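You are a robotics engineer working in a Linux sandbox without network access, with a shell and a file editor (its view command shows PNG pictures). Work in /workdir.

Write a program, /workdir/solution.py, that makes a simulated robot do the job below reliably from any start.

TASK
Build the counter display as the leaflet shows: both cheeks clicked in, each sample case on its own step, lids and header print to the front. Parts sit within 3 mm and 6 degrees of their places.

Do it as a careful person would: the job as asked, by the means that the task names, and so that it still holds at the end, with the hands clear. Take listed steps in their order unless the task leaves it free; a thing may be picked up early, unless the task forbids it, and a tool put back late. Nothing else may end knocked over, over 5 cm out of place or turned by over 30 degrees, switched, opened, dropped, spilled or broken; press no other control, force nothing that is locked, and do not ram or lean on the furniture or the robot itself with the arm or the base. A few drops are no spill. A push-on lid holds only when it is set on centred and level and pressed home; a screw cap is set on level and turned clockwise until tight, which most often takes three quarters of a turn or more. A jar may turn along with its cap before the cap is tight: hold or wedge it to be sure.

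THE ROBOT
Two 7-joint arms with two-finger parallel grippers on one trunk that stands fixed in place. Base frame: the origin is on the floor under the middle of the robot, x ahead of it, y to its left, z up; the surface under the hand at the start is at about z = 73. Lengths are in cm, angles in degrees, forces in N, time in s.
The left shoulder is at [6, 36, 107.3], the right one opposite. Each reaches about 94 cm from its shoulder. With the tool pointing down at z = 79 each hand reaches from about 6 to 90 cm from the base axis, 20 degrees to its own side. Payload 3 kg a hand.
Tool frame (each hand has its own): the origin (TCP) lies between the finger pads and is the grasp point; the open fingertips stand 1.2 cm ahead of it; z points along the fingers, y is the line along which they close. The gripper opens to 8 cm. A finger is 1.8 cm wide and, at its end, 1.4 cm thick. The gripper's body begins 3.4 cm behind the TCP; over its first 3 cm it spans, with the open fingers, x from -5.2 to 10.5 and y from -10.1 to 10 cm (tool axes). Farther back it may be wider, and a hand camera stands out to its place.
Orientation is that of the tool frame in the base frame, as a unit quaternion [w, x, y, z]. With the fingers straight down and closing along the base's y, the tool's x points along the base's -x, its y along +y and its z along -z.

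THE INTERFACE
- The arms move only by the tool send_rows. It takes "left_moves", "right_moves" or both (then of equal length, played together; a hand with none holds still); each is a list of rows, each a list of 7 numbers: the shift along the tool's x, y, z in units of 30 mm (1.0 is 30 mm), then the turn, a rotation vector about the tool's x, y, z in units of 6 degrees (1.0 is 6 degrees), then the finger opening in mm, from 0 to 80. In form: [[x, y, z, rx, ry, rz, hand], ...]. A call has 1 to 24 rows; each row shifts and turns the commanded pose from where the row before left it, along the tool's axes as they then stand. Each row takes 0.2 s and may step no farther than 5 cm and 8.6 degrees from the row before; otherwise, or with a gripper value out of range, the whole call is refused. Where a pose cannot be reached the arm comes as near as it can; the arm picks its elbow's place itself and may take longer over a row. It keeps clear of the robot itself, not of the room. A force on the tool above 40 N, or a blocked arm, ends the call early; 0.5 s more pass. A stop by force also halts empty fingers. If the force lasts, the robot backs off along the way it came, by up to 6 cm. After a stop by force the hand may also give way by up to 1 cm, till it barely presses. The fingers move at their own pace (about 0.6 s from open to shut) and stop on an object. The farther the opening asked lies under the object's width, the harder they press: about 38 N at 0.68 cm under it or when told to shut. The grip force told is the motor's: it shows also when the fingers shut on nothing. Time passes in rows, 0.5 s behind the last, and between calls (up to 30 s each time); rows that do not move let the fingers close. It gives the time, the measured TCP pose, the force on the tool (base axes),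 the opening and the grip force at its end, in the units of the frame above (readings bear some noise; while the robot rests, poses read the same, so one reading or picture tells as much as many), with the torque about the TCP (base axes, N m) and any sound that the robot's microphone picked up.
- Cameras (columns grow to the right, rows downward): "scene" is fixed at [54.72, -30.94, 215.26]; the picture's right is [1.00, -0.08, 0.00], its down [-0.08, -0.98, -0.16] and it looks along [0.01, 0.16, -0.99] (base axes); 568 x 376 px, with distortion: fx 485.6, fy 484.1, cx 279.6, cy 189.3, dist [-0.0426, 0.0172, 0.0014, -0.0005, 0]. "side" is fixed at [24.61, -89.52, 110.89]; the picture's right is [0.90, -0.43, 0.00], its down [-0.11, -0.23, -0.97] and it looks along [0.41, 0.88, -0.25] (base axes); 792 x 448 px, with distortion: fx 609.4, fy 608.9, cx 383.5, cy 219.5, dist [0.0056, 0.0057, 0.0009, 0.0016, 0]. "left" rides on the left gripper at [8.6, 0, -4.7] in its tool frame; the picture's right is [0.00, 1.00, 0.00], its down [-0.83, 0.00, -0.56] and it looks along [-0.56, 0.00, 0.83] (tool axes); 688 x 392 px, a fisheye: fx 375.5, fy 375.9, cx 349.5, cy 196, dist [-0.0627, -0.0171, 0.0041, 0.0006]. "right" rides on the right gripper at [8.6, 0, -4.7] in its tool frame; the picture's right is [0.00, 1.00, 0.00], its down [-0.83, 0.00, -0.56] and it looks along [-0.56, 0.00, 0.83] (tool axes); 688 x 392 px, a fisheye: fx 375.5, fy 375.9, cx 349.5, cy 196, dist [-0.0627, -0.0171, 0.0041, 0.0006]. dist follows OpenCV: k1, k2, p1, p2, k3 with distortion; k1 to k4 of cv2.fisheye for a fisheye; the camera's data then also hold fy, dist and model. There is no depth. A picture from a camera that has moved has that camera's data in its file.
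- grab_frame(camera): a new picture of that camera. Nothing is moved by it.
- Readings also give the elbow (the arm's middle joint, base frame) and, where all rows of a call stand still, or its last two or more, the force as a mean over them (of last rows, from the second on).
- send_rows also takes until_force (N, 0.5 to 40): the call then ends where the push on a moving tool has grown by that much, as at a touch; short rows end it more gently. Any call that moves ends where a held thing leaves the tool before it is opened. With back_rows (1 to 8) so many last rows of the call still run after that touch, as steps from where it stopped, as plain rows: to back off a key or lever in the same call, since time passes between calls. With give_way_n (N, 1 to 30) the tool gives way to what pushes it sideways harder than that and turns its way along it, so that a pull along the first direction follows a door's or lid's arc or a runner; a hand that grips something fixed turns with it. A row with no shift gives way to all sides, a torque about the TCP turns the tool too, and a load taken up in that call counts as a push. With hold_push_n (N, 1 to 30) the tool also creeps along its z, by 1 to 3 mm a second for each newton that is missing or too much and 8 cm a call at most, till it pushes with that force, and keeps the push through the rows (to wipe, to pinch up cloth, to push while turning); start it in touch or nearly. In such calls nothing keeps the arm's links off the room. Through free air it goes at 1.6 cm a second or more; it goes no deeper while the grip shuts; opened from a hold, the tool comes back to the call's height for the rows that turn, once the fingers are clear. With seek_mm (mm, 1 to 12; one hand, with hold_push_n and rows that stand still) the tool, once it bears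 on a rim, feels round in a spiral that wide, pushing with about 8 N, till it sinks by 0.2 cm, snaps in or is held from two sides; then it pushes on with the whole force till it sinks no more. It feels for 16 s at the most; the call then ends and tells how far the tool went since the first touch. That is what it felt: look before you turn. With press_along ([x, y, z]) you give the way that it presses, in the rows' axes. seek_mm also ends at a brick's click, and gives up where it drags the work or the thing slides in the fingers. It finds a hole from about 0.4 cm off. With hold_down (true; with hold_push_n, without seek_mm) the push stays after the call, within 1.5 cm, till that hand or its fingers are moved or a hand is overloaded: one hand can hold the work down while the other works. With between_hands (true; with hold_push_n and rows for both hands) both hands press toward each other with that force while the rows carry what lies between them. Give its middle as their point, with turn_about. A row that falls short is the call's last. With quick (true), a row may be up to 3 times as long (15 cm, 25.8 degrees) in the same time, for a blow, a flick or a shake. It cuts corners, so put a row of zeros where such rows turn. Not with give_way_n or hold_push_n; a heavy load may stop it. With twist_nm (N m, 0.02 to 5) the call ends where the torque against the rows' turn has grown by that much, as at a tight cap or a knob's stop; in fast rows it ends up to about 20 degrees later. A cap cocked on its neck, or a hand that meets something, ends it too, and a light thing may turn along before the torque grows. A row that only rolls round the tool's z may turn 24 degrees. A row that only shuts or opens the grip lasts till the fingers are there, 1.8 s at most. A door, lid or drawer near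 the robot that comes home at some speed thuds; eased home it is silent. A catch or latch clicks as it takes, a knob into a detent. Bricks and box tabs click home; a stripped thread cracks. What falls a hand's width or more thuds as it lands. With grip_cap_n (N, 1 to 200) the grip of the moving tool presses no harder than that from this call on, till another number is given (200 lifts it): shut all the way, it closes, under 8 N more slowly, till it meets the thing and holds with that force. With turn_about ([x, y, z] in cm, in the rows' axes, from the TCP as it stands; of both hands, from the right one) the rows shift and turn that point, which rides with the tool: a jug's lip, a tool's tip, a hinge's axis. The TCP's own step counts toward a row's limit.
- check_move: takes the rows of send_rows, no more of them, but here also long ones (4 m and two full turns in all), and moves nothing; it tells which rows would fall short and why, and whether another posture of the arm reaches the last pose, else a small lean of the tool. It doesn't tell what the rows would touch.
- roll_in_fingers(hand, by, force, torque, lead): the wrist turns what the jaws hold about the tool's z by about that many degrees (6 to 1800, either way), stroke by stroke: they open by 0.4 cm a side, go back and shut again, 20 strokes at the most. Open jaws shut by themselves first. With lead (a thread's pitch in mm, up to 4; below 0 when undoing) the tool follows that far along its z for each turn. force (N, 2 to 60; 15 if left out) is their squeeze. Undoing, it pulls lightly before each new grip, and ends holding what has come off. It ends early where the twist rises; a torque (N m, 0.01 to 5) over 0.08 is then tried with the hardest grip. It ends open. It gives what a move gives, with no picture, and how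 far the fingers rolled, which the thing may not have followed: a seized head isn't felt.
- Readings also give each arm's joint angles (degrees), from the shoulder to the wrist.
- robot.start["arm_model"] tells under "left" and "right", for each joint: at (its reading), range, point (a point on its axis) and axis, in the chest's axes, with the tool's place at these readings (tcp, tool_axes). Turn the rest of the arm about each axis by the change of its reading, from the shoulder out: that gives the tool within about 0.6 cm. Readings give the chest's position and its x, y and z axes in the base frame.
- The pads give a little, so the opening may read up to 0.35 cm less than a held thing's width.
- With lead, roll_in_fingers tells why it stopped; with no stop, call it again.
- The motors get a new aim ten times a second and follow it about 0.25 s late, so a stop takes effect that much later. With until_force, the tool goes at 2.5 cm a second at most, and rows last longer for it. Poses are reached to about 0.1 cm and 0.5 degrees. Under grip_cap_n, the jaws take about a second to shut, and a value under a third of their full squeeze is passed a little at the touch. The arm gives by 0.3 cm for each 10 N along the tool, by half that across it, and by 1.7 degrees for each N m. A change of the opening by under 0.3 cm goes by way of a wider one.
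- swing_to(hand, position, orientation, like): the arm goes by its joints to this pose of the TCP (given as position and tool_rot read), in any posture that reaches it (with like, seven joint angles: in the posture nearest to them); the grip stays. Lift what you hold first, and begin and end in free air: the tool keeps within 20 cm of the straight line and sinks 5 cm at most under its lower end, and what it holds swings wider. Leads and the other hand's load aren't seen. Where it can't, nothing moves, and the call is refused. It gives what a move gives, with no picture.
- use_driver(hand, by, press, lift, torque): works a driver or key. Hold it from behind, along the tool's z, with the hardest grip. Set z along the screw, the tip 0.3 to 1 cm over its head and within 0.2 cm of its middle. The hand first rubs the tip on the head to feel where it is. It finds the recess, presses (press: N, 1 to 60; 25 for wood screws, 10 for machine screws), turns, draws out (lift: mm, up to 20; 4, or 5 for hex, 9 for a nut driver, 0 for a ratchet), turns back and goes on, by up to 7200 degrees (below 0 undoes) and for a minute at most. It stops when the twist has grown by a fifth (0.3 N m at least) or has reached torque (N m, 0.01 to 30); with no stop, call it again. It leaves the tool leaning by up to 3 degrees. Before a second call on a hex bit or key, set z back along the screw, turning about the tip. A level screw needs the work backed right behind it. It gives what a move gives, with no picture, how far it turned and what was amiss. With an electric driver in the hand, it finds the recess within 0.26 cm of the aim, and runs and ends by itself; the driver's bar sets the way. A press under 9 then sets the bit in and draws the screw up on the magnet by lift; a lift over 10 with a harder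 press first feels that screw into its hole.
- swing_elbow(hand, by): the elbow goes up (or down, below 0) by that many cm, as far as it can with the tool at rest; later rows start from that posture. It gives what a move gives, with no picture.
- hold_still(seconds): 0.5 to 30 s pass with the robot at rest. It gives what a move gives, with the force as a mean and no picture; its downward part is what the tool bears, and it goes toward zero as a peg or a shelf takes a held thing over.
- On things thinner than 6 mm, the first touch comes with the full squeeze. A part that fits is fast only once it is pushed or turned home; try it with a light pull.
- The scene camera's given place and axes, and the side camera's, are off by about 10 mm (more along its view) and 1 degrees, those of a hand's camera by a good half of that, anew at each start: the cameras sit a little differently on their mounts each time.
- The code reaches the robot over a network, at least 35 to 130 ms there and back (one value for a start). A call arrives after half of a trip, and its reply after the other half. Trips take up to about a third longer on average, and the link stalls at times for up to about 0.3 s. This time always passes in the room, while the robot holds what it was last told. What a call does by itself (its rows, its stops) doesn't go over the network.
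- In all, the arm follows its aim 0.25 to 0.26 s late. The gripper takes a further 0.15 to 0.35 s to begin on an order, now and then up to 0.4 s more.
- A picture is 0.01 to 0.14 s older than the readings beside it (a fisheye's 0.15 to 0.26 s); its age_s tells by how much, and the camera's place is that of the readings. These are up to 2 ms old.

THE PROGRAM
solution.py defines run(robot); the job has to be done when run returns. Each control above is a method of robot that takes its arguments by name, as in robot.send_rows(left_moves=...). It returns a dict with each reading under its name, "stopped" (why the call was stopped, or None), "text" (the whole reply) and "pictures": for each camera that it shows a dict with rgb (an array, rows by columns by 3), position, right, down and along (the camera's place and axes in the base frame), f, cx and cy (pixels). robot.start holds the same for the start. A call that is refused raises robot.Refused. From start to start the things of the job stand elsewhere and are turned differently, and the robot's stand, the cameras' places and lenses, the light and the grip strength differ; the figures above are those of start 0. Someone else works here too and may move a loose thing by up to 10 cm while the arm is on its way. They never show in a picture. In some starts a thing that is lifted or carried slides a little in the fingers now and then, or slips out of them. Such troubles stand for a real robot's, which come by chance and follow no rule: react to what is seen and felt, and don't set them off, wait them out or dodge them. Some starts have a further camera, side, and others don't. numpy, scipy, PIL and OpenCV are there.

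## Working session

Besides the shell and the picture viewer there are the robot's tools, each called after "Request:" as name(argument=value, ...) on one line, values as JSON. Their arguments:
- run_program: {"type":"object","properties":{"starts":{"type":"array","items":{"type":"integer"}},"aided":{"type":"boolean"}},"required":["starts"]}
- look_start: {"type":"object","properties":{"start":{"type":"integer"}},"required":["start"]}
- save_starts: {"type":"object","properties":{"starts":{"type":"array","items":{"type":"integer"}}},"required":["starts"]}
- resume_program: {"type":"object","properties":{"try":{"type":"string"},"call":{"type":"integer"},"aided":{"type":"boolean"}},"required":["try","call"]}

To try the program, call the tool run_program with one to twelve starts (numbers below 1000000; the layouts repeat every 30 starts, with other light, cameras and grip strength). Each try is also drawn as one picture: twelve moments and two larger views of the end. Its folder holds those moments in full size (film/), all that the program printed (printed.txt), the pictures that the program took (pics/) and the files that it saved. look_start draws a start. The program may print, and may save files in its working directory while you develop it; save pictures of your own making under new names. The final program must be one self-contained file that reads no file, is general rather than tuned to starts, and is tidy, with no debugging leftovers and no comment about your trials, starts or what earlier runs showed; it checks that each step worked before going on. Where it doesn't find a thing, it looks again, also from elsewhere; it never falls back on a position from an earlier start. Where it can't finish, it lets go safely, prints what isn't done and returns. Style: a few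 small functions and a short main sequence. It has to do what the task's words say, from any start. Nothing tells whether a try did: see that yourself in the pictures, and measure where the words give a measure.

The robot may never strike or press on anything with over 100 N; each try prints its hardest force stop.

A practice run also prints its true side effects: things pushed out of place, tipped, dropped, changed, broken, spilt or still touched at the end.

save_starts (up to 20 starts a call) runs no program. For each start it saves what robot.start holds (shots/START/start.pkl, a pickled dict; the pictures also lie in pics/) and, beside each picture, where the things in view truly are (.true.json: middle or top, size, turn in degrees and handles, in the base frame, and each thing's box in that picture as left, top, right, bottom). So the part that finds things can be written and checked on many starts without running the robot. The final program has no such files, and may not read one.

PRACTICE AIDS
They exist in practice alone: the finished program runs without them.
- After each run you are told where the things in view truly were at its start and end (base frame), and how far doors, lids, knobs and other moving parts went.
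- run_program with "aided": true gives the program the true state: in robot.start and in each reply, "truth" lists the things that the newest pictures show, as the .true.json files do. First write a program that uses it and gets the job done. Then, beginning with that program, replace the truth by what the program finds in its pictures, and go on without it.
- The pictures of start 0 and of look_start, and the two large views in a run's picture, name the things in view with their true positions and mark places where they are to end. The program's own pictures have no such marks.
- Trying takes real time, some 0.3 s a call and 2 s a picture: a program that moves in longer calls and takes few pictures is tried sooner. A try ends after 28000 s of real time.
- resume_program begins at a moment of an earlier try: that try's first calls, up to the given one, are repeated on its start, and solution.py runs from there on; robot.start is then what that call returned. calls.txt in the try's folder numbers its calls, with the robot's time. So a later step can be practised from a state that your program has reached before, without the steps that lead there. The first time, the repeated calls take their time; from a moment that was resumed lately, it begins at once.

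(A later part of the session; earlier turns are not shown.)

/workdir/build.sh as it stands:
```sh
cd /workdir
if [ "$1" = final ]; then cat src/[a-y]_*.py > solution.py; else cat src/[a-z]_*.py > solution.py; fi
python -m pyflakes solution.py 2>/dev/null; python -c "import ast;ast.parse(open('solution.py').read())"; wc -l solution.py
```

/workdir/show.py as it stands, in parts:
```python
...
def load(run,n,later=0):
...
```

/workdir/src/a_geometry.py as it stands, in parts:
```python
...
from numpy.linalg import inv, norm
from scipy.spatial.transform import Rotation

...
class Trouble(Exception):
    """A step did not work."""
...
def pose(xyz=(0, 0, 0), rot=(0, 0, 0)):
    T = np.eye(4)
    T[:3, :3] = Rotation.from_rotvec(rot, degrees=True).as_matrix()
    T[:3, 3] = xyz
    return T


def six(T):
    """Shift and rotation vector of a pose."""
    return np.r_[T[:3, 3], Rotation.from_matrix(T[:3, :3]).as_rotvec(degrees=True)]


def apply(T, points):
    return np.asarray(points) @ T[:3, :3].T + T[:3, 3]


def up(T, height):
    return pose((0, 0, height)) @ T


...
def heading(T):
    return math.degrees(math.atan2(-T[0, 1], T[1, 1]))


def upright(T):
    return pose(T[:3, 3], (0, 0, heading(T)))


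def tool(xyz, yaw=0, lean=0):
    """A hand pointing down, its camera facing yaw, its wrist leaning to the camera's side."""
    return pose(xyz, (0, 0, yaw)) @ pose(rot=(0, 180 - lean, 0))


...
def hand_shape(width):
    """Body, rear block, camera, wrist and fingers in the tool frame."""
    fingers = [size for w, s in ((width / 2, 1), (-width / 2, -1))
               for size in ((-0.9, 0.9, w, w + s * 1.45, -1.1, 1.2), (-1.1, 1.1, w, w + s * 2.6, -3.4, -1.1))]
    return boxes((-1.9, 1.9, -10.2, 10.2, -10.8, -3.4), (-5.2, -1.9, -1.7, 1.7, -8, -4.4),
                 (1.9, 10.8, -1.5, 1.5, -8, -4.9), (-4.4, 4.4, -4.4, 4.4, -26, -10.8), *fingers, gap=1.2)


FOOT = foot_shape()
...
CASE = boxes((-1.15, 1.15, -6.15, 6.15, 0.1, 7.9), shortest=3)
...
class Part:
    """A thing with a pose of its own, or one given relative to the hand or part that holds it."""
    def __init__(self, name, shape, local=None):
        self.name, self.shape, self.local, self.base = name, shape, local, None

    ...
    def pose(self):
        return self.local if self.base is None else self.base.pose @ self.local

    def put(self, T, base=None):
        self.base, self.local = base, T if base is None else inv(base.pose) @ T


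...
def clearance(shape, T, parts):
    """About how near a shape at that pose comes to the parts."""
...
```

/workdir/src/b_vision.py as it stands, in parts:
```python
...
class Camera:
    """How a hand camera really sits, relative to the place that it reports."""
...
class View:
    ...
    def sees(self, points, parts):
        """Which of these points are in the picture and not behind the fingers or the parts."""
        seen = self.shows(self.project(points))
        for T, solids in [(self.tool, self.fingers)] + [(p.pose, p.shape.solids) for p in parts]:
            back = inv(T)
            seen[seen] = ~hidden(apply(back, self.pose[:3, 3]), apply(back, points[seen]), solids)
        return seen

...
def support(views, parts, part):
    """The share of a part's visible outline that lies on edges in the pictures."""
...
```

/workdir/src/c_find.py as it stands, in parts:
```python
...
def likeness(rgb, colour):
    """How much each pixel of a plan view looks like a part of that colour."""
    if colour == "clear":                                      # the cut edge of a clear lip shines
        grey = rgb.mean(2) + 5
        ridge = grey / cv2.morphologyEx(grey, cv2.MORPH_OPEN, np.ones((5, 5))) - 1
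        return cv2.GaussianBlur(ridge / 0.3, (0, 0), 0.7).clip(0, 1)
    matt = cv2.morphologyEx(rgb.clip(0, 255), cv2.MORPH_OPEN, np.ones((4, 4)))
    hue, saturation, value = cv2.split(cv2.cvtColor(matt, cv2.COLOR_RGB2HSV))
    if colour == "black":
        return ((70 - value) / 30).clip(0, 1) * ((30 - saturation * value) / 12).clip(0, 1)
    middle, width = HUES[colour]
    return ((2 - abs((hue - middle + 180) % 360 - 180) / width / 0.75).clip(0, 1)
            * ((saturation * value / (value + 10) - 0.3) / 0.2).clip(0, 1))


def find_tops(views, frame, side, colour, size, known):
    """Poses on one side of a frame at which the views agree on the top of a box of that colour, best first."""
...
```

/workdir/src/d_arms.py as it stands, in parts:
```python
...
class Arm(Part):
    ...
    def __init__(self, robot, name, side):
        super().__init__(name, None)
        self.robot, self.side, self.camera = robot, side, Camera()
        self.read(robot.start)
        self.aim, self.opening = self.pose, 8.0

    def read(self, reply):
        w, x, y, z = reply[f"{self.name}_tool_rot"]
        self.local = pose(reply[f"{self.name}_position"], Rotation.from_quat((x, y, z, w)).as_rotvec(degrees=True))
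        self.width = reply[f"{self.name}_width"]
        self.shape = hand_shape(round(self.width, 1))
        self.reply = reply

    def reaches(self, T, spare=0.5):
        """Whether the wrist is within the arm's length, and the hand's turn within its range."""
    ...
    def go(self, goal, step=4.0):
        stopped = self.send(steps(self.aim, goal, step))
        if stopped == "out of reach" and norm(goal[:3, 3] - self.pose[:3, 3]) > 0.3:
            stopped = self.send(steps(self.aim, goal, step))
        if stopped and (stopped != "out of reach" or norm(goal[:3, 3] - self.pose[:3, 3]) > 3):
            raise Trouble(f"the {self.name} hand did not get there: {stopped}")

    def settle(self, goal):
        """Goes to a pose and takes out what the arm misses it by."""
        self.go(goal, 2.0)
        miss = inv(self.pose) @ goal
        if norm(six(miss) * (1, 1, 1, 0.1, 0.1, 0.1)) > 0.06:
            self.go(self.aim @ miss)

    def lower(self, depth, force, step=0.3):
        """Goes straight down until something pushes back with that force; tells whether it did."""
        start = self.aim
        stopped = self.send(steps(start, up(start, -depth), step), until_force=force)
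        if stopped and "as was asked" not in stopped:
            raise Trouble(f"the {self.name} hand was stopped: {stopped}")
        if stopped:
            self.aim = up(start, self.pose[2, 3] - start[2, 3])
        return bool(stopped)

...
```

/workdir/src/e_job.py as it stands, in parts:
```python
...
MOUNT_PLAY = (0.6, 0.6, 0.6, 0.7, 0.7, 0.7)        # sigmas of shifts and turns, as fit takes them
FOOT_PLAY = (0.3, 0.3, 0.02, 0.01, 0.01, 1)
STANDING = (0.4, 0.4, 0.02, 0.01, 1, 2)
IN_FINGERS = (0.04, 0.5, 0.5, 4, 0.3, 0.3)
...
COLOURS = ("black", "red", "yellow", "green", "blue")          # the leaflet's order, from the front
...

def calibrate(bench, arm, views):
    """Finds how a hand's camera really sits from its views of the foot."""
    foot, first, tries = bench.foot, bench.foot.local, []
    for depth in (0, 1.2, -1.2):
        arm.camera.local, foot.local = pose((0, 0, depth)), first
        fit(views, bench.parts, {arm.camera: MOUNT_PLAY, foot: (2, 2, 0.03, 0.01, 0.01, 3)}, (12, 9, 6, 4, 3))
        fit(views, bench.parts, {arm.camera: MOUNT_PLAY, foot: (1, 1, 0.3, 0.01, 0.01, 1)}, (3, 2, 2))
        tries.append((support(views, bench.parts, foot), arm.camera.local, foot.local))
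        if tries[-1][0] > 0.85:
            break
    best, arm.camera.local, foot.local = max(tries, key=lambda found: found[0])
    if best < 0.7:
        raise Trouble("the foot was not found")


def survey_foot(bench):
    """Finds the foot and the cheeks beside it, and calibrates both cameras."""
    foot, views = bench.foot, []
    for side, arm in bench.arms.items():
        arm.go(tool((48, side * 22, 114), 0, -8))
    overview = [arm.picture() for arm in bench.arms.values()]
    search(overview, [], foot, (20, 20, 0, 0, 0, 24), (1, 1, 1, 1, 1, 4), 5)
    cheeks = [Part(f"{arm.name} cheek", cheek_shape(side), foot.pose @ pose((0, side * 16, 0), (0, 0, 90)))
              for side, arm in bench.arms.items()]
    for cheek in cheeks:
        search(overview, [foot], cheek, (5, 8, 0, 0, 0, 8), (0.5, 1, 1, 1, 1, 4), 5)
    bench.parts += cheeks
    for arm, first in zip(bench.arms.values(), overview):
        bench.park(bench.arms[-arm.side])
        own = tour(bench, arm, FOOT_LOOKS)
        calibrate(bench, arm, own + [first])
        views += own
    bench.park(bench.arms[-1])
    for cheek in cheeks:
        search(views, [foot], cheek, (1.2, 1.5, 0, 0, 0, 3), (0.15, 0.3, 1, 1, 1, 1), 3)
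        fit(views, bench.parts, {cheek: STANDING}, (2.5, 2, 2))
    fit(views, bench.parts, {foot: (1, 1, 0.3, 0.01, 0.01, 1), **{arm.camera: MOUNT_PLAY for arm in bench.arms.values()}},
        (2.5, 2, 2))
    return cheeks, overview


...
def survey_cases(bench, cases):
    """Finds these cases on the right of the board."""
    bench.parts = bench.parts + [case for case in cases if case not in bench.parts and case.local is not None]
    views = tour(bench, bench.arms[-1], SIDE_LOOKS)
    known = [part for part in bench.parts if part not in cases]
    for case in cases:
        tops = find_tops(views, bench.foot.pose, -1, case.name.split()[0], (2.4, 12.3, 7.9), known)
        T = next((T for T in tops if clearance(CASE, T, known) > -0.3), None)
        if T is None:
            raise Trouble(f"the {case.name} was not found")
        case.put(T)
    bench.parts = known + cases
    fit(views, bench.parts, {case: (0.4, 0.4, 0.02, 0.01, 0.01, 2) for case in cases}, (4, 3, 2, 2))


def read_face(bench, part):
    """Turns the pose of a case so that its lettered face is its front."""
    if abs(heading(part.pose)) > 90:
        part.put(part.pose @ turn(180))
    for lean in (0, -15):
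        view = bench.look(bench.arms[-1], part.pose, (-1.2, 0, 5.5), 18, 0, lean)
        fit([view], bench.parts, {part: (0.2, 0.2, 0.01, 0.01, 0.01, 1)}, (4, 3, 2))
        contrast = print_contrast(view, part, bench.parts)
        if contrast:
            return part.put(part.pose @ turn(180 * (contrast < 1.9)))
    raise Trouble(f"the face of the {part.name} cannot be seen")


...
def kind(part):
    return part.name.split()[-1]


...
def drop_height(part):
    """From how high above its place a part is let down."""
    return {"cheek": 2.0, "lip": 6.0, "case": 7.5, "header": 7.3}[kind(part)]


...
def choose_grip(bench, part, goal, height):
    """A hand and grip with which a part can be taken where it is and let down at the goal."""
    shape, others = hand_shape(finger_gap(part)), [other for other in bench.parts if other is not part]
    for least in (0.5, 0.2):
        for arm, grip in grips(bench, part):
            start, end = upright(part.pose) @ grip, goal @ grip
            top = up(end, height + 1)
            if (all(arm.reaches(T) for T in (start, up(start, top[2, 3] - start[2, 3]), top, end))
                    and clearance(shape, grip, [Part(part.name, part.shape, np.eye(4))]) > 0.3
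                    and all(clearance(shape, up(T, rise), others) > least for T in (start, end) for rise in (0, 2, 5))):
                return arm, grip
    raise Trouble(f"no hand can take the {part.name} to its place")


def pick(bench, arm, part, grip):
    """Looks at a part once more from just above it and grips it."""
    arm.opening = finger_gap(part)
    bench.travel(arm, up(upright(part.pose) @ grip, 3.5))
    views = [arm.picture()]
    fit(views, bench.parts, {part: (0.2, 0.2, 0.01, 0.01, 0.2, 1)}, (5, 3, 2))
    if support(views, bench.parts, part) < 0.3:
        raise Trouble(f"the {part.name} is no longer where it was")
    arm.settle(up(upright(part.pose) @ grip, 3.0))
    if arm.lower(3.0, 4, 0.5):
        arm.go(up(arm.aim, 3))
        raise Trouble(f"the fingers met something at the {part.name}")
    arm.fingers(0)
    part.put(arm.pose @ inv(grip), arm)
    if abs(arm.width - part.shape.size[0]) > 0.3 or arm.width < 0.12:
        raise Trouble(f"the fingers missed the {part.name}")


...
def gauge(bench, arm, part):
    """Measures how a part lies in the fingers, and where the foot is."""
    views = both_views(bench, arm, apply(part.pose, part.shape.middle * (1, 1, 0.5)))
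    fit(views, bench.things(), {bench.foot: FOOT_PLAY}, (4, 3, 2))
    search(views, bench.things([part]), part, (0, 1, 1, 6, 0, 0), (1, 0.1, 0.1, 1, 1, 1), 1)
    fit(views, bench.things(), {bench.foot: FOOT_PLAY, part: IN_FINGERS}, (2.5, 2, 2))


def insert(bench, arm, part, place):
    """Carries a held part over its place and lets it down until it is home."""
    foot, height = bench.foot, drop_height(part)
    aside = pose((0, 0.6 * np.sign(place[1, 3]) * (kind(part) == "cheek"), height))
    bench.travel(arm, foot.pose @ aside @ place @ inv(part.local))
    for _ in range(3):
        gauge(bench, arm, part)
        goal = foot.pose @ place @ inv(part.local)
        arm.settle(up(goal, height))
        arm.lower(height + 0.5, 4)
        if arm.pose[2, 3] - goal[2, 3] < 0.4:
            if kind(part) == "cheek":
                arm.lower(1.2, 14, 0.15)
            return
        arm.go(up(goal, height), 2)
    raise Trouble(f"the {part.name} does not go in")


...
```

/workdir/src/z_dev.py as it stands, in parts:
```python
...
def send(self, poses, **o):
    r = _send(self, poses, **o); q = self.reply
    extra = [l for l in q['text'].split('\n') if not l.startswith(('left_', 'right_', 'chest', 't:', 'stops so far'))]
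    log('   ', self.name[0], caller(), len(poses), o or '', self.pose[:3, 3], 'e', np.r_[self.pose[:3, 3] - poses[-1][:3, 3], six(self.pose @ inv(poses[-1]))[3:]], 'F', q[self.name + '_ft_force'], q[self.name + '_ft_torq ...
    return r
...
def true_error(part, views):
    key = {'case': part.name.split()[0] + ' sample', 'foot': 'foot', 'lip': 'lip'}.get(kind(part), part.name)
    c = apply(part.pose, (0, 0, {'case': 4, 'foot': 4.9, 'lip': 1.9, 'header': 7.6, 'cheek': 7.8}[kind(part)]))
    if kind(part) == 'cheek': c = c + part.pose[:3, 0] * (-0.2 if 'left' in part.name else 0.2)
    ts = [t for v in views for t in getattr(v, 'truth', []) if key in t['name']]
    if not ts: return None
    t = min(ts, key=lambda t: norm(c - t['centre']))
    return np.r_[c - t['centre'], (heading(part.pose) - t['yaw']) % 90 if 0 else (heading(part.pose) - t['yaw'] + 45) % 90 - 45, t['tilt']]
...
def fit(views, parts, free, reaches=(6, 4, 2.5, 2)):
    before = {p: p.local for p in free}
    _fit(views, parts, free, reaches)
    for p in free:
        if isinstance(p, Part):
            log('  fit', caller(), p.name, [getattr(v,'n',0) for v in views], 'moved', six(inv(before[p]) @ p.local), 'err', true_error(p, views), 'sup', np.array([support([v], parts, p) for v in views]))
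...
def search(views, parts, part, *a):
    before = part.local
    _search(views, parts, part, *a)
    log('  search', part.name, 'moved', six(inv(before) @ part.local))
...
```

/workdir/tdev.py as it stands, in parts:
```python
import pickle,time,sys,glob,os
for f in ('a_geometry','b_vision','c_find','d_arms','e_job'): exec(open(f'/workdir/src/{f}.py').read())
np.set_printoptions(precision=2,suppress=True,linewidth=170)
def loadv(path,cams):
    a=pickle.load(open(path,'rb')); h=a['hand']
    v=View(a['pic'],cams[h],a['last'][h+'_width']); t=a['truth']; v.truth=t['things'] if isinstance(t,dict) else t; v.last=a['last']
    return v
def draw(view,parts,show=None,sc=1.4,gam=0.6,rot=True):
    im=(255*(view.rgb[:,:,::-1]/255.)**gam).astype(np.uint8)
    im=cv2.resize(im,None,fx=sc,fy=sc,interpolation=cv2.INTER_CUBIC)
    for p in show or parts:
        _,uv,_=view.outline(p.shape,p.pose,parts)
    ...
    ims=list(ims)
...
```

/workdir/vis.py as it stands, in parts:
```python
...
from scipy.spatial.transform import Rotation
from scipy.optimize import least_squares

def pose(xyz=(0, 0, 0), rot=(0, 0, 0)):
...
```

View /workdir/v/a.png

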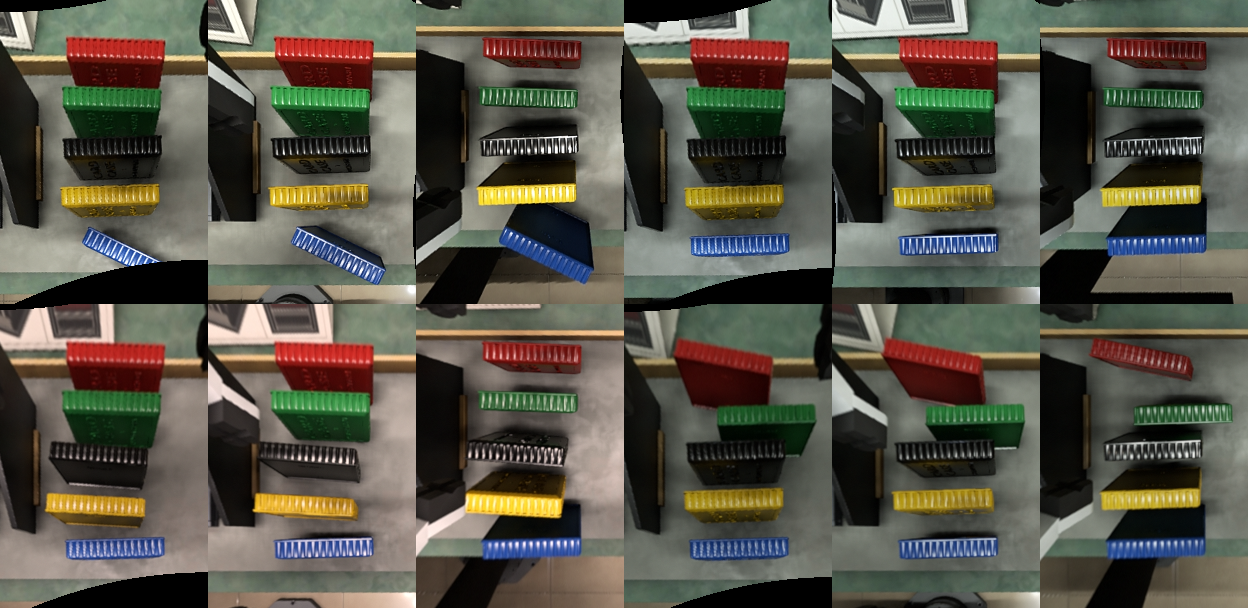

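```bash
cd /workdir; python - <<'EOF'
s=open('src/b_vision.py').read()
s=s.replace("[(p.pose, p.shape.solids) for p in parts]:","[(p.pose, p.shape.solids) for p in parts if p.camera is not self.camera]:")
open('src/b_vision.py','w').write(s)
s=open('src/a_geometry.py').read()
s=s.replace("self.name, self.shape, self.local, self.base = name, shape, local, None","self.name, self.shape, self.local = name, shape, local\n        self.base = self.camera = None")
s=s.replace("from scipy.spatial.transform","from scipy.optimize import least_squares\nfrom scipy.spatial.transform")
open('src/a_geometry.py','w').write(s)
s=open('src/c_find.py').read()
s=s.replace("np.ones((4, 4)))","np.ones((5, 5)))")
open('src/c_find.py','w').write(s)
s=open('src/e_job.py').read()
a=s.index('def calibrate('); b=s.index('def survey_foot(')
s=s[:a]+'''def calibrate(bench, arm, views):
    """Finds how a hand's camera really sits, so that all its views agree on where the foot is."""
    foot, corners, sightings = bench.foot, np.array([(-10, 7, 2), (-10, -7, 2), (9, 7, 10), (9, -7, 10)]), []
    for view in views:
        ghost = Part("foot", FOOT, foot.pose)
        search([view], bench.parts[1:], ghost, (2.4, 2.4, 2.4, 0, 0, 0), (0.3, 0.3, 0.6, 1, 1, 1), 3)
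        fit([view], [ghost] + bench.parts[1:], {ghost: (0.7, 0.7, 0.7, 1.5, 1.5, 2)}, (7, 5, 3, 2))
        sightings.append((view.reported, apply(inv(view.pose) @ ghost.pose, corners), support([view], [ghost], ghost) ** 2))

    def misses(x):
        mount, placed = pose(x[:3], x[3:6]), apply(foot.pose @ pose(x[6:9], (0, 0, x[9])), corners)
        return np.concatenate([weight * (apply(T @ mount, seen) - placed).ravel() / 0.15 for T, seen, weight in sightings]
                              + [x / (*MOUNT_PLAY, 2, 2, 0.3, 3)])

    x = least_squares(misses, np.zeros(10), loss="soft_l1").x
    arm.camera.local, foot.local = pose(x[:3], x[3:6]), foot.pose @ pose(x[6:9], (0, 0, x[9]))
    fit(views, bench.parts, {arm.camera: MOUNT_PLAY, foot: (1, 1, 0.3, 0.01, 0.01, 1)}, (4, 3, 2, 2))
    if support(views, bench.parts, foot) < 0.7:
        raise Trouble("the foot was not found")


'''+s[b:]
a=s.index('    for case in cases:\n        tops'); b=s.index('def read_face(')
s=s[:a]+'''    options = {case: [T for T in itertools.islice(find_tops(views, bench.foot.pose, -1, case.name.split()[0], (2.4, 12.3, 7.9),
                                                            known), 4) if clearance(CASE, T, known) > -0.3] for case in cases}
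    for case in cases:
        if not options[case]:
            raise Trouble(f"the {case.name} was not found")
        case.put(options[case][0])
    bench.parts = known + cases
    for case in reversed(cases):
        case.put(max((refined(views, bench.parts, case, T) for T in options[case]), key=lambda found: found[0])[1])


def refined(views, parts, part, T):
    """The pose near T at which an upright part best fits the views, and how well."""
    part.put(T)
    search(views, [other for other in parts if other is not part], part, (1, 1, 0, 0, 0, 9), (0.15, 0.25, 1, 1, 1, 1.5), 3)
    fit(views, parts, {part: (0.4, 0.4, 0.02, 0.01, 0.01, 2)}, (3, 2, 2))
    return support(views, parts, part), part.pose


'''+s[b:]
open('src/e_job.py','w').write(s)
EOF
cat > t9.py <<'EOF'
from show import *
import types,show,tdev
for run in sys.argv[1:]:
    cams={'left':Camera(),'right':Camera()}
    def L(n):
        v,P,A=load(run,n); h=[h for h in A if A[h].camera is not None][0]; v.camera=cams[h]; return v
    v,P,A=load(run,3); P[0].local=P[0].local@pose((np.random.uniform(-.7,.7),np.random.uniform(-.7,.7),0),(0,0,np.random.uniform(-2,2)))
    b=types.SimpleNamespace(foot=P[0],parts=P); t0=time.process_time()
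    F=np.array([t for t in v.truth if 'foot' in t['name']][0]['centre'])-(0,0,4.9)
    for h,ns in (('left',(3,4,5,6,7,1)),('right',(8,9,10,11,12,2))):
        V=[L(n) for n in ns]
        calibrate(b,types.SimpleNamespace(camera=cams[h]),V)
        print(run,h,six(cams[h].local),six(P[0].pose)-np.r_[F,0,0,0],np.round([support([v],P,P[0]) for v in V],2),'%.1f'%(time.process_time()-t0))
    V=[L(n) for n in (16,17,18)]; tdev.tour=lambda *a:V; b.arms={-1:0}; b.parts=load(run,16)[1]; b.parts[0]=P[0]
    cs=[Part(c+' case',CASE) for c in COLOURS]; survey_cases(b,cs)
    T={t['name'].split()[0]:t for v in V for t in v.truth}
    print('   ',[(np.r_[c.pose[:2,3]-T[k]['centre'][:2],(heading(c.pose)-T[k]['yaw'])%180-90].round(1).tolist(),round(support(V,b.parts,c),2)) for c,k in zip(cs,COLOURS)],'%.1f'%(time.process_time()-t0))
EOF
python t9.py 007_start0 007_start14 007_start22 007_start23
cat > t10.py <<'EOF'
from show import *
import tdev
exec(open('src/z_dev.py').read().split('_fit = fit')[0].split('_send = Arm')[1].split('Arm.send = send')[1])
def pair(run,n):
    v1,P,A=load(run,n+1); v0,_,A0=load(run,n)
    for h in A:
        if A0[h].camera is not None: A[h].camera=v0.camera
    return [v0,v1],P,A
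if __name__=='__main__':
  for run,n in (('007_start23',20),('007_start23',22),('007_start23',24),('007_start22',20)):
    V,P,A=pair(run,n); part=[p for p in P if p.base in A.values()][0]; things=P+list(A.values())
    fit(V,things,{P[0]:FOOT_PLAY},(4,3,2))
    l=part.local
    search(V,[t for t in things if t is not part],part,(0,1.5,1.5,8,0,0),(1,.1,.1,1,1,1),1); print(six(inv(l)@part.local))
    fit(V,things,{P[0]:FOOT_PLAY,part:IN_FINGERS},(2.5,2,2))
    print(run,n,six(inv(l)@part.local),'err',true_error(part,V),true_error(P[0],V),[round(support([v],things,part),2) for v in V])
EOF
python t10.py
```

```text
007_start0 left [ 0.49  0.83  0.05 -0.38  0.43  0.26] [ 0.    0.   -0.21 -0.   -0.    0.09] [0.95 0.95 0.96 0.95 0.92 0.96] 3.5
007_start0 right [-0.1   0.27  1.13 -0.61 -0.4  -0.37] [ 0.02  0.14 -0.09  0.    0.    0.09] [0.97 0.95 0.97 0.92 0.94 0.97] 7.0
    [([0.2, 0.1, 0.3], 0.85), ([0.1, 0.0, 0.0], 0.95), ([0.1, 0.1, 0.1], 0.92), ([0.2, 0.1, 0.4], 0.9), ([0.1, 0.1, 0.5], 0.87)] 15.8
007_start14 left [-0.12  0.5  -1.18  0.5   0.29  0.43] [-0.    0.06 -0.18  0.   -0.    0.06] [0.96 0.92 0.96 0.93 0.94 0.93] 3.5
007_start14 right [ 0.15 -0.56  0.94 -0.43  0.19 -0.03] [-0.03 -0.02 -0.05  0.   -0.    0.07] [0.97 0.95 0.97 0.92 0.94 0.98] 5.9
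    [([0.1, -0.1, 0.3], 0.84), ([0.1, -0.1, 0.1], 0.89), ([0.1, -0.1, 0.1], 0.9), ([0.1, -0.0, 0.3], 0.85), ([0.1, -0.1, -0.2], 0.78)] 15.8
007_start22 left [ 0.38  0.14  0.43  0.3   0.06 -0.13] [-0.01 -0.   -0.18  0.   -0.    0.21] [0.95 0.95 0.97 0.92 0.95 0.97] 3.2
007_start22 right [ 0.14  0.25 -1.18  0.35  0.4  -0.09] [ 0.06  0.04 -0.05  0.   -0.   -0.07] [0.95 0.92 0.91 0.94 0.9  0.91] 6.4
    [([0.2, 0.0, 0.2], 0.73), ([-0.0, 0.0, -0.1], 0.9), ([0.1, 0.0, -0.0], 0.83), ([-0.1, 0.0, -0.7], 0.82), ([0.0, 0.1, -0.9], 0.74)] 16.0
007_start23 left [-0.36  0.01  0.49 -0.06  0.05 -0.3 ] [-0.02 -0.02 -0.2  -0.    0.    0.2 ] [0.97 0.96 0.98 0.69 0.96 0.97] 2.6
007_start23 right [ 0.31  0.07 -0.4  -0.45  0.21 -0.19] [-0.08  0.1  -0.13  0.    0.   -0.05] [0.97 0.93 0.95 0.93 0.92 0.93] 5.8
    [([-0.2, 0.1, -0.4], 0.87), ([0.0, 0.0, -0.1], 0.92), ([-0.2, 0.1, -0.2], 0.87), ([0.0, 0.0, 0.2], 0.86), ([-0.0, 0.0, -0.0], 0.75)] 14.4
[-0.    0.14 -0.4   1.   -0.    0.  ]
007_start23 20 [-0.02  0.16 -0.31  0.42  0.03  0.03] err [-0.11 -0.06 -0.1   0.03  0.  ] [-0.05  0.08 -0.15 -0.08  0.  ] [0.7, 0.72]
[ 0.    1.43 -0.06  6.   -0.   -0.  ]
007_start23 22 [-0.01  1.28  0.19  6.21 -0.1   0.06] err [-0.05 -0.09 -0.06  0.32  6.  ] [-0.03  0.04 -0.19  0.11  0.  ] [0.67, 0.5]
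[ 0.    1.9  -0.52  8.   -0.    0.  ]
007_start23 24 [ 0.01  1.72 -0.37  8.16  0.1   0.01] err [-0.07 -0.03 -0.12  0.34  8.  ] [-0.05  0.05 -0.19  0.22  0.  ] [0.64, 0.71]
[ 0.   0.1 -0.3 -0.  -0.   0. ]
007_start22 20 [ 0.03 -0.   -0.17  0.07 -0.14 -0.05] err [ 0.08 -0.03 -0.14 -0.39  0.  ] [-0.01  0.   -0.08 -0.07  0.  ] [0.58, 0.84]
```

```bash
cd /workdir; python - <<'EOF'
s=open('src/d_arms.py').read()
a=s.index('    def settle('); b=s.index('    def lower(')
s=s[:a]+'''    def settle(self, goal, rise=1.0):
        """Comes down onto a pose from a little above it, taking out on the way what the arm misses it by."""
        allowance = np.eye(4)
        for height in (rise, 0.6 * rise, 0.3 * rise, 0):
            target = up(goal, height)
            self.go(target @ allowance, 2.0)
            miss = 0.7 * six(inv(self.pose) @ target)
            allowance = allowance @ pose(miss[:3], miss[3:])

'''+s[b:]
s=s.replace("        self.reply = reply\n","        self.reply = reply\n        self.snaps += \"snap\" in reply[\"text\"]\n")
s=s.replace("self.robot, self.side, self.camera = robot, side, Camera()","self.robot, self.side, self.camera, self.snaps = robot, side, Camera(), 0")
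open('src/d_arms.py','w').write(s)
s=open('src/e_job.py').read()
s=s.replace("FOOT_PLAY = (0.3, 0.3, 0.02, 0.01, 0.01, 1)","FOOT_PLAY = (0.3, 0.3, 0.001, 0.001, 0.001, 1)")
s=s.replace("foot: (1, 1, 0.3, 0.01, 0.01, 1)","foot: FOOT_PLAY").replace("(*MOUNT_PLAY, 2, 2, 0.3, 3)","(*MOUNT_PLAY, 2, 2, 3)").replace("np.zeros(10), loss","np.zeros(9), loss").replace("pose(x[6:9], (0, 0, x[9]))","pose((*x[6:8], 0), (0, 0, x[8]))")
s=s.replace('{"cheek": 2.0, "lip": 6.0, "case": 7.5, "header": 7.3}','{"cheek": 1.6, "lip": 5.6, "case": 7.0, "header": 7.1}')
s=s.replace("aside = pose((0, 0.6 * np.sign(place[1, 3]) * (kind(part) == \"cheek\"), height))","aside = pose((0, 1.3 * np.sign(place[1, 3]) * (kind(part) == \"cheek\"), height + 1))")
s=s.replace("        arm.go(up(goal, height), 2)\n","        arm.go(up(goal, height + 1), 2)\n")
s=s.replace("    arm.settle(up(upright(part.pose) @ grip, 3.0))\n","    arm.go(up(upright(part.pose) @ grip, 3.0))\n")
s=s.replace("                arm.lower(1.2, 14, 0.15)\n","                arm.lower(1.4, 18, 0.15)\n")
s=s.replace("(0, 1, 1, 6, 0, 0), (1, 0.1, 0.1, 1, 1, 1), 1)","(0, 1.5, 1.5, 9, 0, 0), (1, 0.1, 0.1, 1, 1, 1), 1)")
s=s.replace("    for least in (0.5, 0.2):","    for least in (0.5, 0.2, 0):")
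open('src/e_job.py','w').write(s)
s=open('src/z_dev.py').read()
s=s.replace("'chest', 't:', 'stops so far'","'chest', 't:', 'stops so far', 'left joints', 'right joints'")
open('src/z_dev.py','w').write(s)
EOF
python t9.py 007_start0 007_start22; python - <<'EOF'
import sys; sys.path.insert(0,'/workdir')
from show import *
v,P,A=load('007_start22',23)
part=[p for p in P if p.name=='right cheek'][0]
g=tool((0,.3,9.2),-90,15)
for T in (part.pose,P[0].pose@pose((0,-7.1,.6),(0,0,90))):
    print([(p.name,round(clearance(hand_shape(3.),T@g,[p]),2)) for p in P if clearance(hand_shape(3.),T@g,[p])<3])
EOF
```

```text
007_start0 left [ 0.51  0.93 -0.06 -0.41  0.38  0.34] [-0.02 -0.02 -0.   -0.   -0.   -0.06] [0.95 0.88 0.95 0.93 0.89 0.96] 2.5
007_start0 right [-0.1   0.35  1.07 -0.57 -0.39 -0.36] [ 0.01  0.14 -0.    0.   -0.    0.11] [0.97 0.92 0.97 0.92 0.93 0.97] 4.8
    [([0.2, 0.1, 0.3], 0.85), ([0.1, 0.0, 0.0], 0.94), ([0.1, 0.1, 0.1], 0.93), ([0.2, 0.1, 0.4], 0.9), ([0.1, 0.2, 0.4], 0.91)] 11.1
007_start22 left [ 0.38  0.28  0.3   0.36  0.05 -0.13] [-0.01 -0.02 -0.   -0.   -0.    0.15] [0.95 0.87 0.91 0.92 0.96 0.97] 2.3
007_start22 right [ 0.13  0.29 -1.21  0.36  0.42 -0.1 ] [ 0.06  0.04 -0.    0.   -0.   -0.05] [0.95 0.91 0.92 0.94 0.9  0.92] 5.3
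    [([0.2, 0.0, 0.3], 0.74), ([-0.0, 0.0, -0.1], 0.89), ([0.1, 0.0, 0.0], 0.81), ([-0.0, 0.1, -0.8], 0.82), ([0.1, 0.1, -0.5], 0.74)] 14.1
[('right cheek', np.float64(0.7)), ('black case', np.float64(0.04))]
[('foot', np.float64(1.0)), ('right cheek', np.float64(1.62))]
```

```bash
cd /workdir; sh build.sh
```

```text
925 solution.py
```

Request:
run_program(starts=[0,14,23,22,1,28], aided=true)

```text
start 0: the program ran to its end; ended at 184 s after 127 calls; force stops 0; side effects: display right is still touched; picture: runs/008_start0/film.png
truly, at the start (base frame, cm): display lip middle [53.3, 18.0, 76.1], turned -90.0 degrees; display lip middle [57.9, 18.0, 76.1], turned -90.0 degrees; display lip middle [62.5, 18.0, 76.1], turned -90.0 degrees; display lip middle [67.1, 18.0, 76.1], turned -90.0 degrees; display lip middle [71.7, 18.0, 76.1], turned -90.0 degrees; black sample case middle [65.5, -37.5, 78.2], turned -88.0 degrees; red sample case middle [77.7, -37.8, 78.2], turned -92.0 degrees; yellow sample case middle [59.4, -37.2, 78.2], turned -88.0 degrees; green sample case middle [71.6, -37.4, 78.2], turned -92.0 degrees; blue sample case middle [51.7, -39.6, 78.2], turned -116.0 degrees; header card middle [77.1, 18.0, 81.8], turned -90.0 degrees; left cheek middle [66.8, 4.8, 82.0], turned -90.0 degrees; right cheek middle [66.8, -23.8, 82.0], turned -90.0 degrees; stepped display foot middle [67.8, -9.5, 79.1], turned -90.0 degrees; display kit board middle [65.8, -9.5, 74.8], turned -90.0 degrees
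truly, at the end (base frame, cm): display lip middle [53.3, 18.0, 76.1], turned -90.0 degrees; display lip middle [57.9, 18.0, 76.1], turned -90.0 degrees; display lip middle [62.5, 18.0, 76.1], turned -90.0 degrees; display lip middle [67.1, 18.0, 76.1], turned -90.0 degrees; display lip middle [71.7, 18.0, 76.1], turned -90.0 degrees; black sample case middle [65.5, -37.5, 78.2], turned -88.0 degrees; red sample case middle [77.7, -37.8, 78.2], turned -92.0 degrees; yellow sample case middle [59.4, -37.2, 78.2], turned -88.0 degrees; green sample case middle [71.6, -37.4, 78.2], turned -92.0 degrees; blue sample case middle [51.7, -39.6, 78.2], turned -116.0 degrees; header card middle [77.1, 18.0, 81.8], turned -90.0 degrees; left cheek middle [67.9, -1.6, 82.6], turned -91.0 degrees; right cheek middle [67.7, -16.0, 85.3], turned -91.0 degrees; stepped display foot middle [67.8, -8.4, 79.1], turned -91.0 degrees; display kit board middle [65.8, -9.5, 74.8], turned -90.0 degrees; leaflet middle [99.1, -3.2, 86.3], turned -97.0 degrees
EXC Trouble('the right cheek does not go in')  30
t 176.0 pics 30 cpu 41

start 14: the program ran to its end; ended at 247 s after 182 calls; force stops 0; side effects: display lip is still touched; picture: runs/008_start14/film.png
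truly, at the start (base frame, cm): display lip middle [38.3, 18.0, 76.1], turned -90.0 degrees; display lip middle [42.9, 18.0, 76.1], turned -90.0 degrees; display lip middle [47.5, 18.0, 76.1], turned -90.0 degrees; display lip middle [52.1, 18.0, 76.1], turned -90.0 degrees; display lip middle [56.7, 18.0, 76.1], turned -90.0 degrees; black sample case middle [50.5, -37.5, 78.2], turned -88.0 degrees; red sample case middle [62.7, -37.8, 78.2], turned -92.0 degrees; yellow sample case middle [44.4, -37.2, 78.2], turned -88.0 degrees; green sample case middle [56.6, -37.4, 78.2], turned -92.0 degrees; blue sample case middle [38.3, -37.9, 78.2], turned -88.0 degrees; header card middle [62.1, 18.0, 81.8], turned -90.0 degrees; left cheek middle [51.8, 4.8, 82.0], turned -90.0 degrees; right cheek middle [51.8, -23.8, 82.0], turned -90.0 degrees; stepped display foot middle [52.8, -9.5, 79.1], turned -90.0 degrees; display kit board middle [50.8, -9.5, 74.8], turned -90.0 degrees
truly, at the end (base frame, cm): display lip middle [38.3, 18.0, 76.1], turned -90.0 degrees; display lip middle [42.9, 18.0, 76.1], turned -90.0 degrees; display lip middle [47.5, 18.0, 76.1], turned -90.0 degrees; display lip middle [52.1, 18.0, 76.1], turned -90.0 degrees; display lip middle [42.8, -9.1, 84.7], turned -90.0 degrees; black sample case middle [50.5, -37.5, 78.2], turned -88.0 degrees; red sample case middle [62.7, -37.8, 78.2], turned -92.0 degrees; yellow sample case middle [44.4, -37.2, 78.2], turned -88.0 degrees; green sample case middle [56.6, -37.4, 78.2], turned -92.0 degrees; blue sample case middle [38.3, -37.9, 78.2], turned -88.0 degrees; header card middle [62.6, 10.5, 81.8], turned -90.0 degrees; left cheek middle [52.8, -2.5, 82.6], turned -90.0 degrees; right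 cheek middle [52.7, -16.1, 82.6], turned -90.0 degrees; display kit board middle [50.8, -9.5, 74.8], turned -90.0 degrees; stepped display foot middle [52.7, -9.3, 79.1], turned -90.0 degrees; leaflet middle [83.2, -17.4, 86.3], turned -87.0 degrees
EXC Trouble('the right hand did not get there: out of reach')  38
t 243.7 pics 38 cpu 44

start 23: the program ran to its end; ended at 414 s after 292 calls; force stops 0; side effects: none; picture: runs/008_start23/film.png
truly, at the start (base frame, cm): display lip middle [58.3, 18.0, 76.1], turned -90.0 degrees; display lip middle [62.9, 18.0, 76.1], turned -90.0 degrees; display lip middle [67.5, 18.0, 76.1], turned -90.0 degrees; display lip middle [72.1, 18.0, 76.1], turned -90.0 degrees; display lip middle [76.7, 18.0, 76.1], turned -90.0 degrees; black sample case middle [70.2, -35.8, 78.2], turned 86.0 degrees; red sample case middle [82.7, -37.9, 78.2], turned -92.0 degrees; yellow sample case middle [63.8, -35.4, 78.2], turned 87.0 degrees; green sample case middle [76.6, -37.4, 78.2], turned -92.0 degrees; blue sample case middle [58.3, -37.9, 78.2], turned -88.0 degrees; header card middle [82.1, 18.0, 81.8], turned -90.0 degrees; left cheek middle [71.8, 4.8, 82.0], turned -90.0 degrees; right cheek middle [71.8, -23.8, 82.0], turned -90.0 degrees; stepped display foot middle [72.8, -9.5, 79.1], turned -90.0 degrees; display kit board middle [70.8, -9.5, 74.8], turned -90.0 degrees
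truly, at the end (base frame, cm): display lip middle [58.3, 18.0, 76.1], turned -90.0 degrees; display lip middle [74.6, -9.5, 83.9], turned -90.0 degrees; display lip middle [70.6, -9.3, 81.9], turned -90.0 degrees; display lip middle [66.6, -9.4, 79.9], turned -90.0 degrees; display lip middle [62.6, -9.4, 77.9], turned -90.0 degrees; black sample case middle [70.2, -35.8, 78.2], turned 86.0 degrees; red sample case middle [82.7, -37.9, 78.2], turned -92.0 degrees; yellow sample case middle [63.8, -35.4, 78.2], turned 87.0 degrees; green sample case middle [76.6, -37.4, 78.2], turned -92.0 degrees; blue sample case middle [58.3, -37.9, 78.2], turned -88.0 degrees; header card middle [82.5, 10.6, 81.8], turned -89.0 degrees; left cheek middle [72.7, -2.6, 82.6], turned -90.0 degrees; right cheek middle [72.7, -16.2, 82.6], turned -90.0 degrees; stepped display foot middle [72.7, -9.4, 79.1], turned -90.0 degrees; display kit board middle [70.8, -9.5, 74.8], turned -90.0 degrees; leaflet middle [102.1, -16.0, 86.3], turned -89.0 degrees
EXC Trouble('the left hand did not get there: out of reach')  59
t 413.5 pics 59 cpu 56

start 22: the program ran to its end; ended at 305 s after 229 calls; force stops 0; side effects: display lip is still touched; picture: runs/008_start22/film.png
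truly, at the start (base frame, cm): display lip middle [48.3, 33.0, 76.1], turned -90.0 degrees; display lip middle [52.9, 33.0, 76.1], turned -90.0 degrees; display lip middle [57.5, 33.0, 76.1], turned -90.0 degrees; display lip middle [62.1, 33.0, 76.1], turned -90.0 degrees; display lip middle [66.7, 33.0, 76.1], turned -90.0 degrees; black sample case middle [60.5, -22.5, 78.2], turned -88.0 degrees; red sample case middle [72.4, -20.9, 78.2], turned 79.0 degrees; yellow sample case middle [54.4, -22.2, 78.2], turned -88.0 degrees; green sample case middle [65.1, -26.3, 78.2], turned 92.0 degrees; blue sample case middle [48.3, -22.9, 78.2], turned -88.0 degrees; header card middle [72.1, 33.0, 81.8], turned -90.0 degrees; left cheek middle [61.8, 19.8, 82.0], turned -90.0 degrees; right cheek middle [61.8, -8.8, 82.0], turned -90.0 degrees; stepped display foot middle [62.8, 5.5, 79.1], turned -90.0 degrees; display kit board middle [60.8, 5.5, 74.8], turned -90.0 degrees
truly, at the end (base frame, cm): display lip middle [48.3, 33.0, 76.1], turned -90.0 degrees; display lip middle [52.9, 33.0, 76.1], turned -90.0 degrees; display lip middle [57.5, 33.0, 76.1], turned -90.0 degrees; display lip middle [56.7, 5.6, 86.6], turned -90.0 degrees; display lip middle [52.7, 5.7, 77.9], turned -90.0 degrees; black sample case middle [60.5, -22.5, 78.2], turned -88.0 degrees; red sample case middle [72.4, -20.9, 78.2], turned 79.0 degrees; yellow sample case middle [54.4, -22.2, 78.2], turned -88.0 degrees; green sample case middle [65.1, -26.3, 78.2], turned 92.0 degrees; blue sample case middle [48.3, -22.9, 78.2], turned -88.0 degrees; header card middle [72.6, 25.3, 81.8], turned -90.0 degrees; left cheek middle [62.7, 12.5, 82.6], turned -90.0 degrees; right cheek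 middle [62.7, -1.1, 82.6], turned -90.0 degrees; stepped display foot middle [62.7, 5.7, 79.1], turned -90.0 degrees; display kit board middle [60.8, 5.5, 74.8], turned -90.0 degrees; leaflet middle [94.0, 8.6, 86.3], turned -101.0 degrees
EXC Trouble('the lip does not go in')  47
t 305.2 pics 47 cpu 52

start 1: the program ran to its end; ended at 380 s after 283 calls; force stops 0; side effects: display lip is still touched; picture: runs/008_start1/film.png
truly, at the start (base frame, cm): display lip middle [48.3, 28.0, 76.1], turned -90.0 degrees; display lip middle [52.9, 28.0, 76.1], turned -90.0 degrees; display lip middle [57.5, 28.0, 76.1], turned -90.0 degrees; display lip middle [62.1, 28.0, 76.1], turned -90.0 degrees; display lip middle [66.7, 28.0, 76.1], turned -90.0 degrees; black sample case middle [60.5, -27.5, 78.2], turned -88.0 degrees; red sample case middle [72.7, -27.8, 78.2], turned -92.0 degrees; yellow sample case middle [54.4, -27.2, 78.2], turned -88.0 degrees; green sample case middle [66.6, -27.4, 78.2], turned -92.0 degrees; blue sample case middle [48.3, -27.9, 78.2], turned -88.0 degrees; header card middle [72.1, 28.0, 81.8], turned -90.0 degrees; left cheek middle [61.8, 14.8, 82.0], turned -90.0 degrees; right cheek middle [61.8, -13.8, 82.0], turned -90.0 degrees; stepped display foot middle [62.8, 0.5, 79.1], turned -90.0 degrees; display kit board middle [60.8, 0.5, 74.8], turned -90.0 degrees
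truly, at the end (base frame, cm): display lip middle [48.3, 28.0, 76.1], turned -90.0 degrees; display lip middle [64.8, 1.0, 90.4], turned -90.0 degrees; display lip middle [60.7, 0.8, 81.9], turned -90.0 degrees; display lip middle [56.7, 0.7, 79.9], turned -90.0 degrees; display lip middle [52.7, 0.7, 77.9], turned -90.0 degrees; black sample case middle [60.5, -27.5, 78.2], turned -88.0 degrees; red sample case middle [72.7, -27.8, 78.2], turned -92.0 degrees; yellow sample case middle [54.4, -27.2, 78.2], turned -88.0 degrees; green sample case middle [66.6, -27.4, 78.2], turned -92.0 degrees; blue sample case middle [48.3, -27.9, 78.2], turned -88.0 degrees; header card middle [72.6, 20.7, 81.8], turned -90.0 degrees; left cheek middle [62.7, 7.5, 82.6], turned -90.0 degrees; right cheek middle [62.7, -6.1, 82.6], turned -90.0 degrees; stepped display foot middle [62.7, 0.7, 79.1], turned -90.0 degrees; display kit board middle [60.8, 0.5, 74.8], turned -90.0 degrees; leaflet middle [93.9, -3.6, 86.3], turned -79.0 degrees
EXC Trouble('the lip does not go in')  57
t 380.2 pics 57 cpu 56

start 28: the program ran to its end; ended at 584 s after 426 calls; force stops 0; side effects: none; picture: runs/008_start28/film.png
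truly, at the start (base frame, cm): display lip middle [58.3, 33.0, 76.1], turned -90.0 degrees; display lip middle [62.9, 33.0, 76.1], turned -90.0 degrees; display lip middle [67.5, 33.0, 76.1], turned -90.0 degrees; display lip middle [72.1, 33.0, 76.1], turned -90.0 degrees; display lip middle [76.7, 33.0, 76.1], turned -90.0 degrees; black sample case middle [70.5, -22.5, 78.2], turned -88.0 degrees; red sample case middle [82.7, -22.8, 78.2], turned -92.0 degrees; yellow sample case middle [64.4, -22.2, 78.2], turned -88.0 degrees; green sample case middle [76.6, -22.4, 78.2], turned -92.0 degrees; blue sample case middle [58.3, -22.9, 78.2], turned -88.0 degrees; header card middle [82.1, 33.0, 81.8], turned -90.0 degrees; left cheek middle [71.8, 19.8, 82.0], turned -90.0 degrees; right cheek middle [71.8, -8.8, 82.0], turned -90.0 degrees; stepped display foot middle [72.8, 5.5, 79.1], turned -90.0 degrees; display kit board middle [70.8, 5.5, 74.8], turned -90.0 degrees
truly, at the end (base frame, cm): display lip middle [78.6, 5.6, 85.9], turned -90.0 degrees; display lip middle [74.6, 5.6, 83.9], turned -90.0 degrees; display lip middle [70.6, 5.6, 81.9], turned -90.0 degrees; display lip middle [66.6, 5.6, 79.9], turned -90.0 degrees; display lip middle [62.6, 5.6, 77.9], turned -90.0 degrees; black sample case middle [64.7, 5.5, 80.0], turned -90.0 degrees; red sample case middle [68.7, 5.5, 82.0], turned -89.0 degrees; yellow sample case middle [72.6, 5.6, 84.0], turned -90.0 degrees; green sample case middle [76.6, 5.3, 86.0], turned -89.0 degrees; blue sample case middle [80.7, 5.5, 88.0], turned -89.0 degrees; header card middle [82.5, 25.8, 81.8], turned -90.0 degrees; left cheek middle [72.6, 12.4, 82.6], turned -90.0 degrees; right cheek middle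 [72.7, -1.2, 82.6], turned -90.0 degrees; stepped display foot middle [72.7, 5.6, 79.1], turned -90.0 degrees; display kit board middle [70.8, 5.5, 74.8], turned -90.0 degrees; leaflet middle [102.1, 6.1, 86.3], turned -83.0 degrees
EXC Trouble('the header is no longer where it was')  87
t 583.8 pics 87 cpu 73
```

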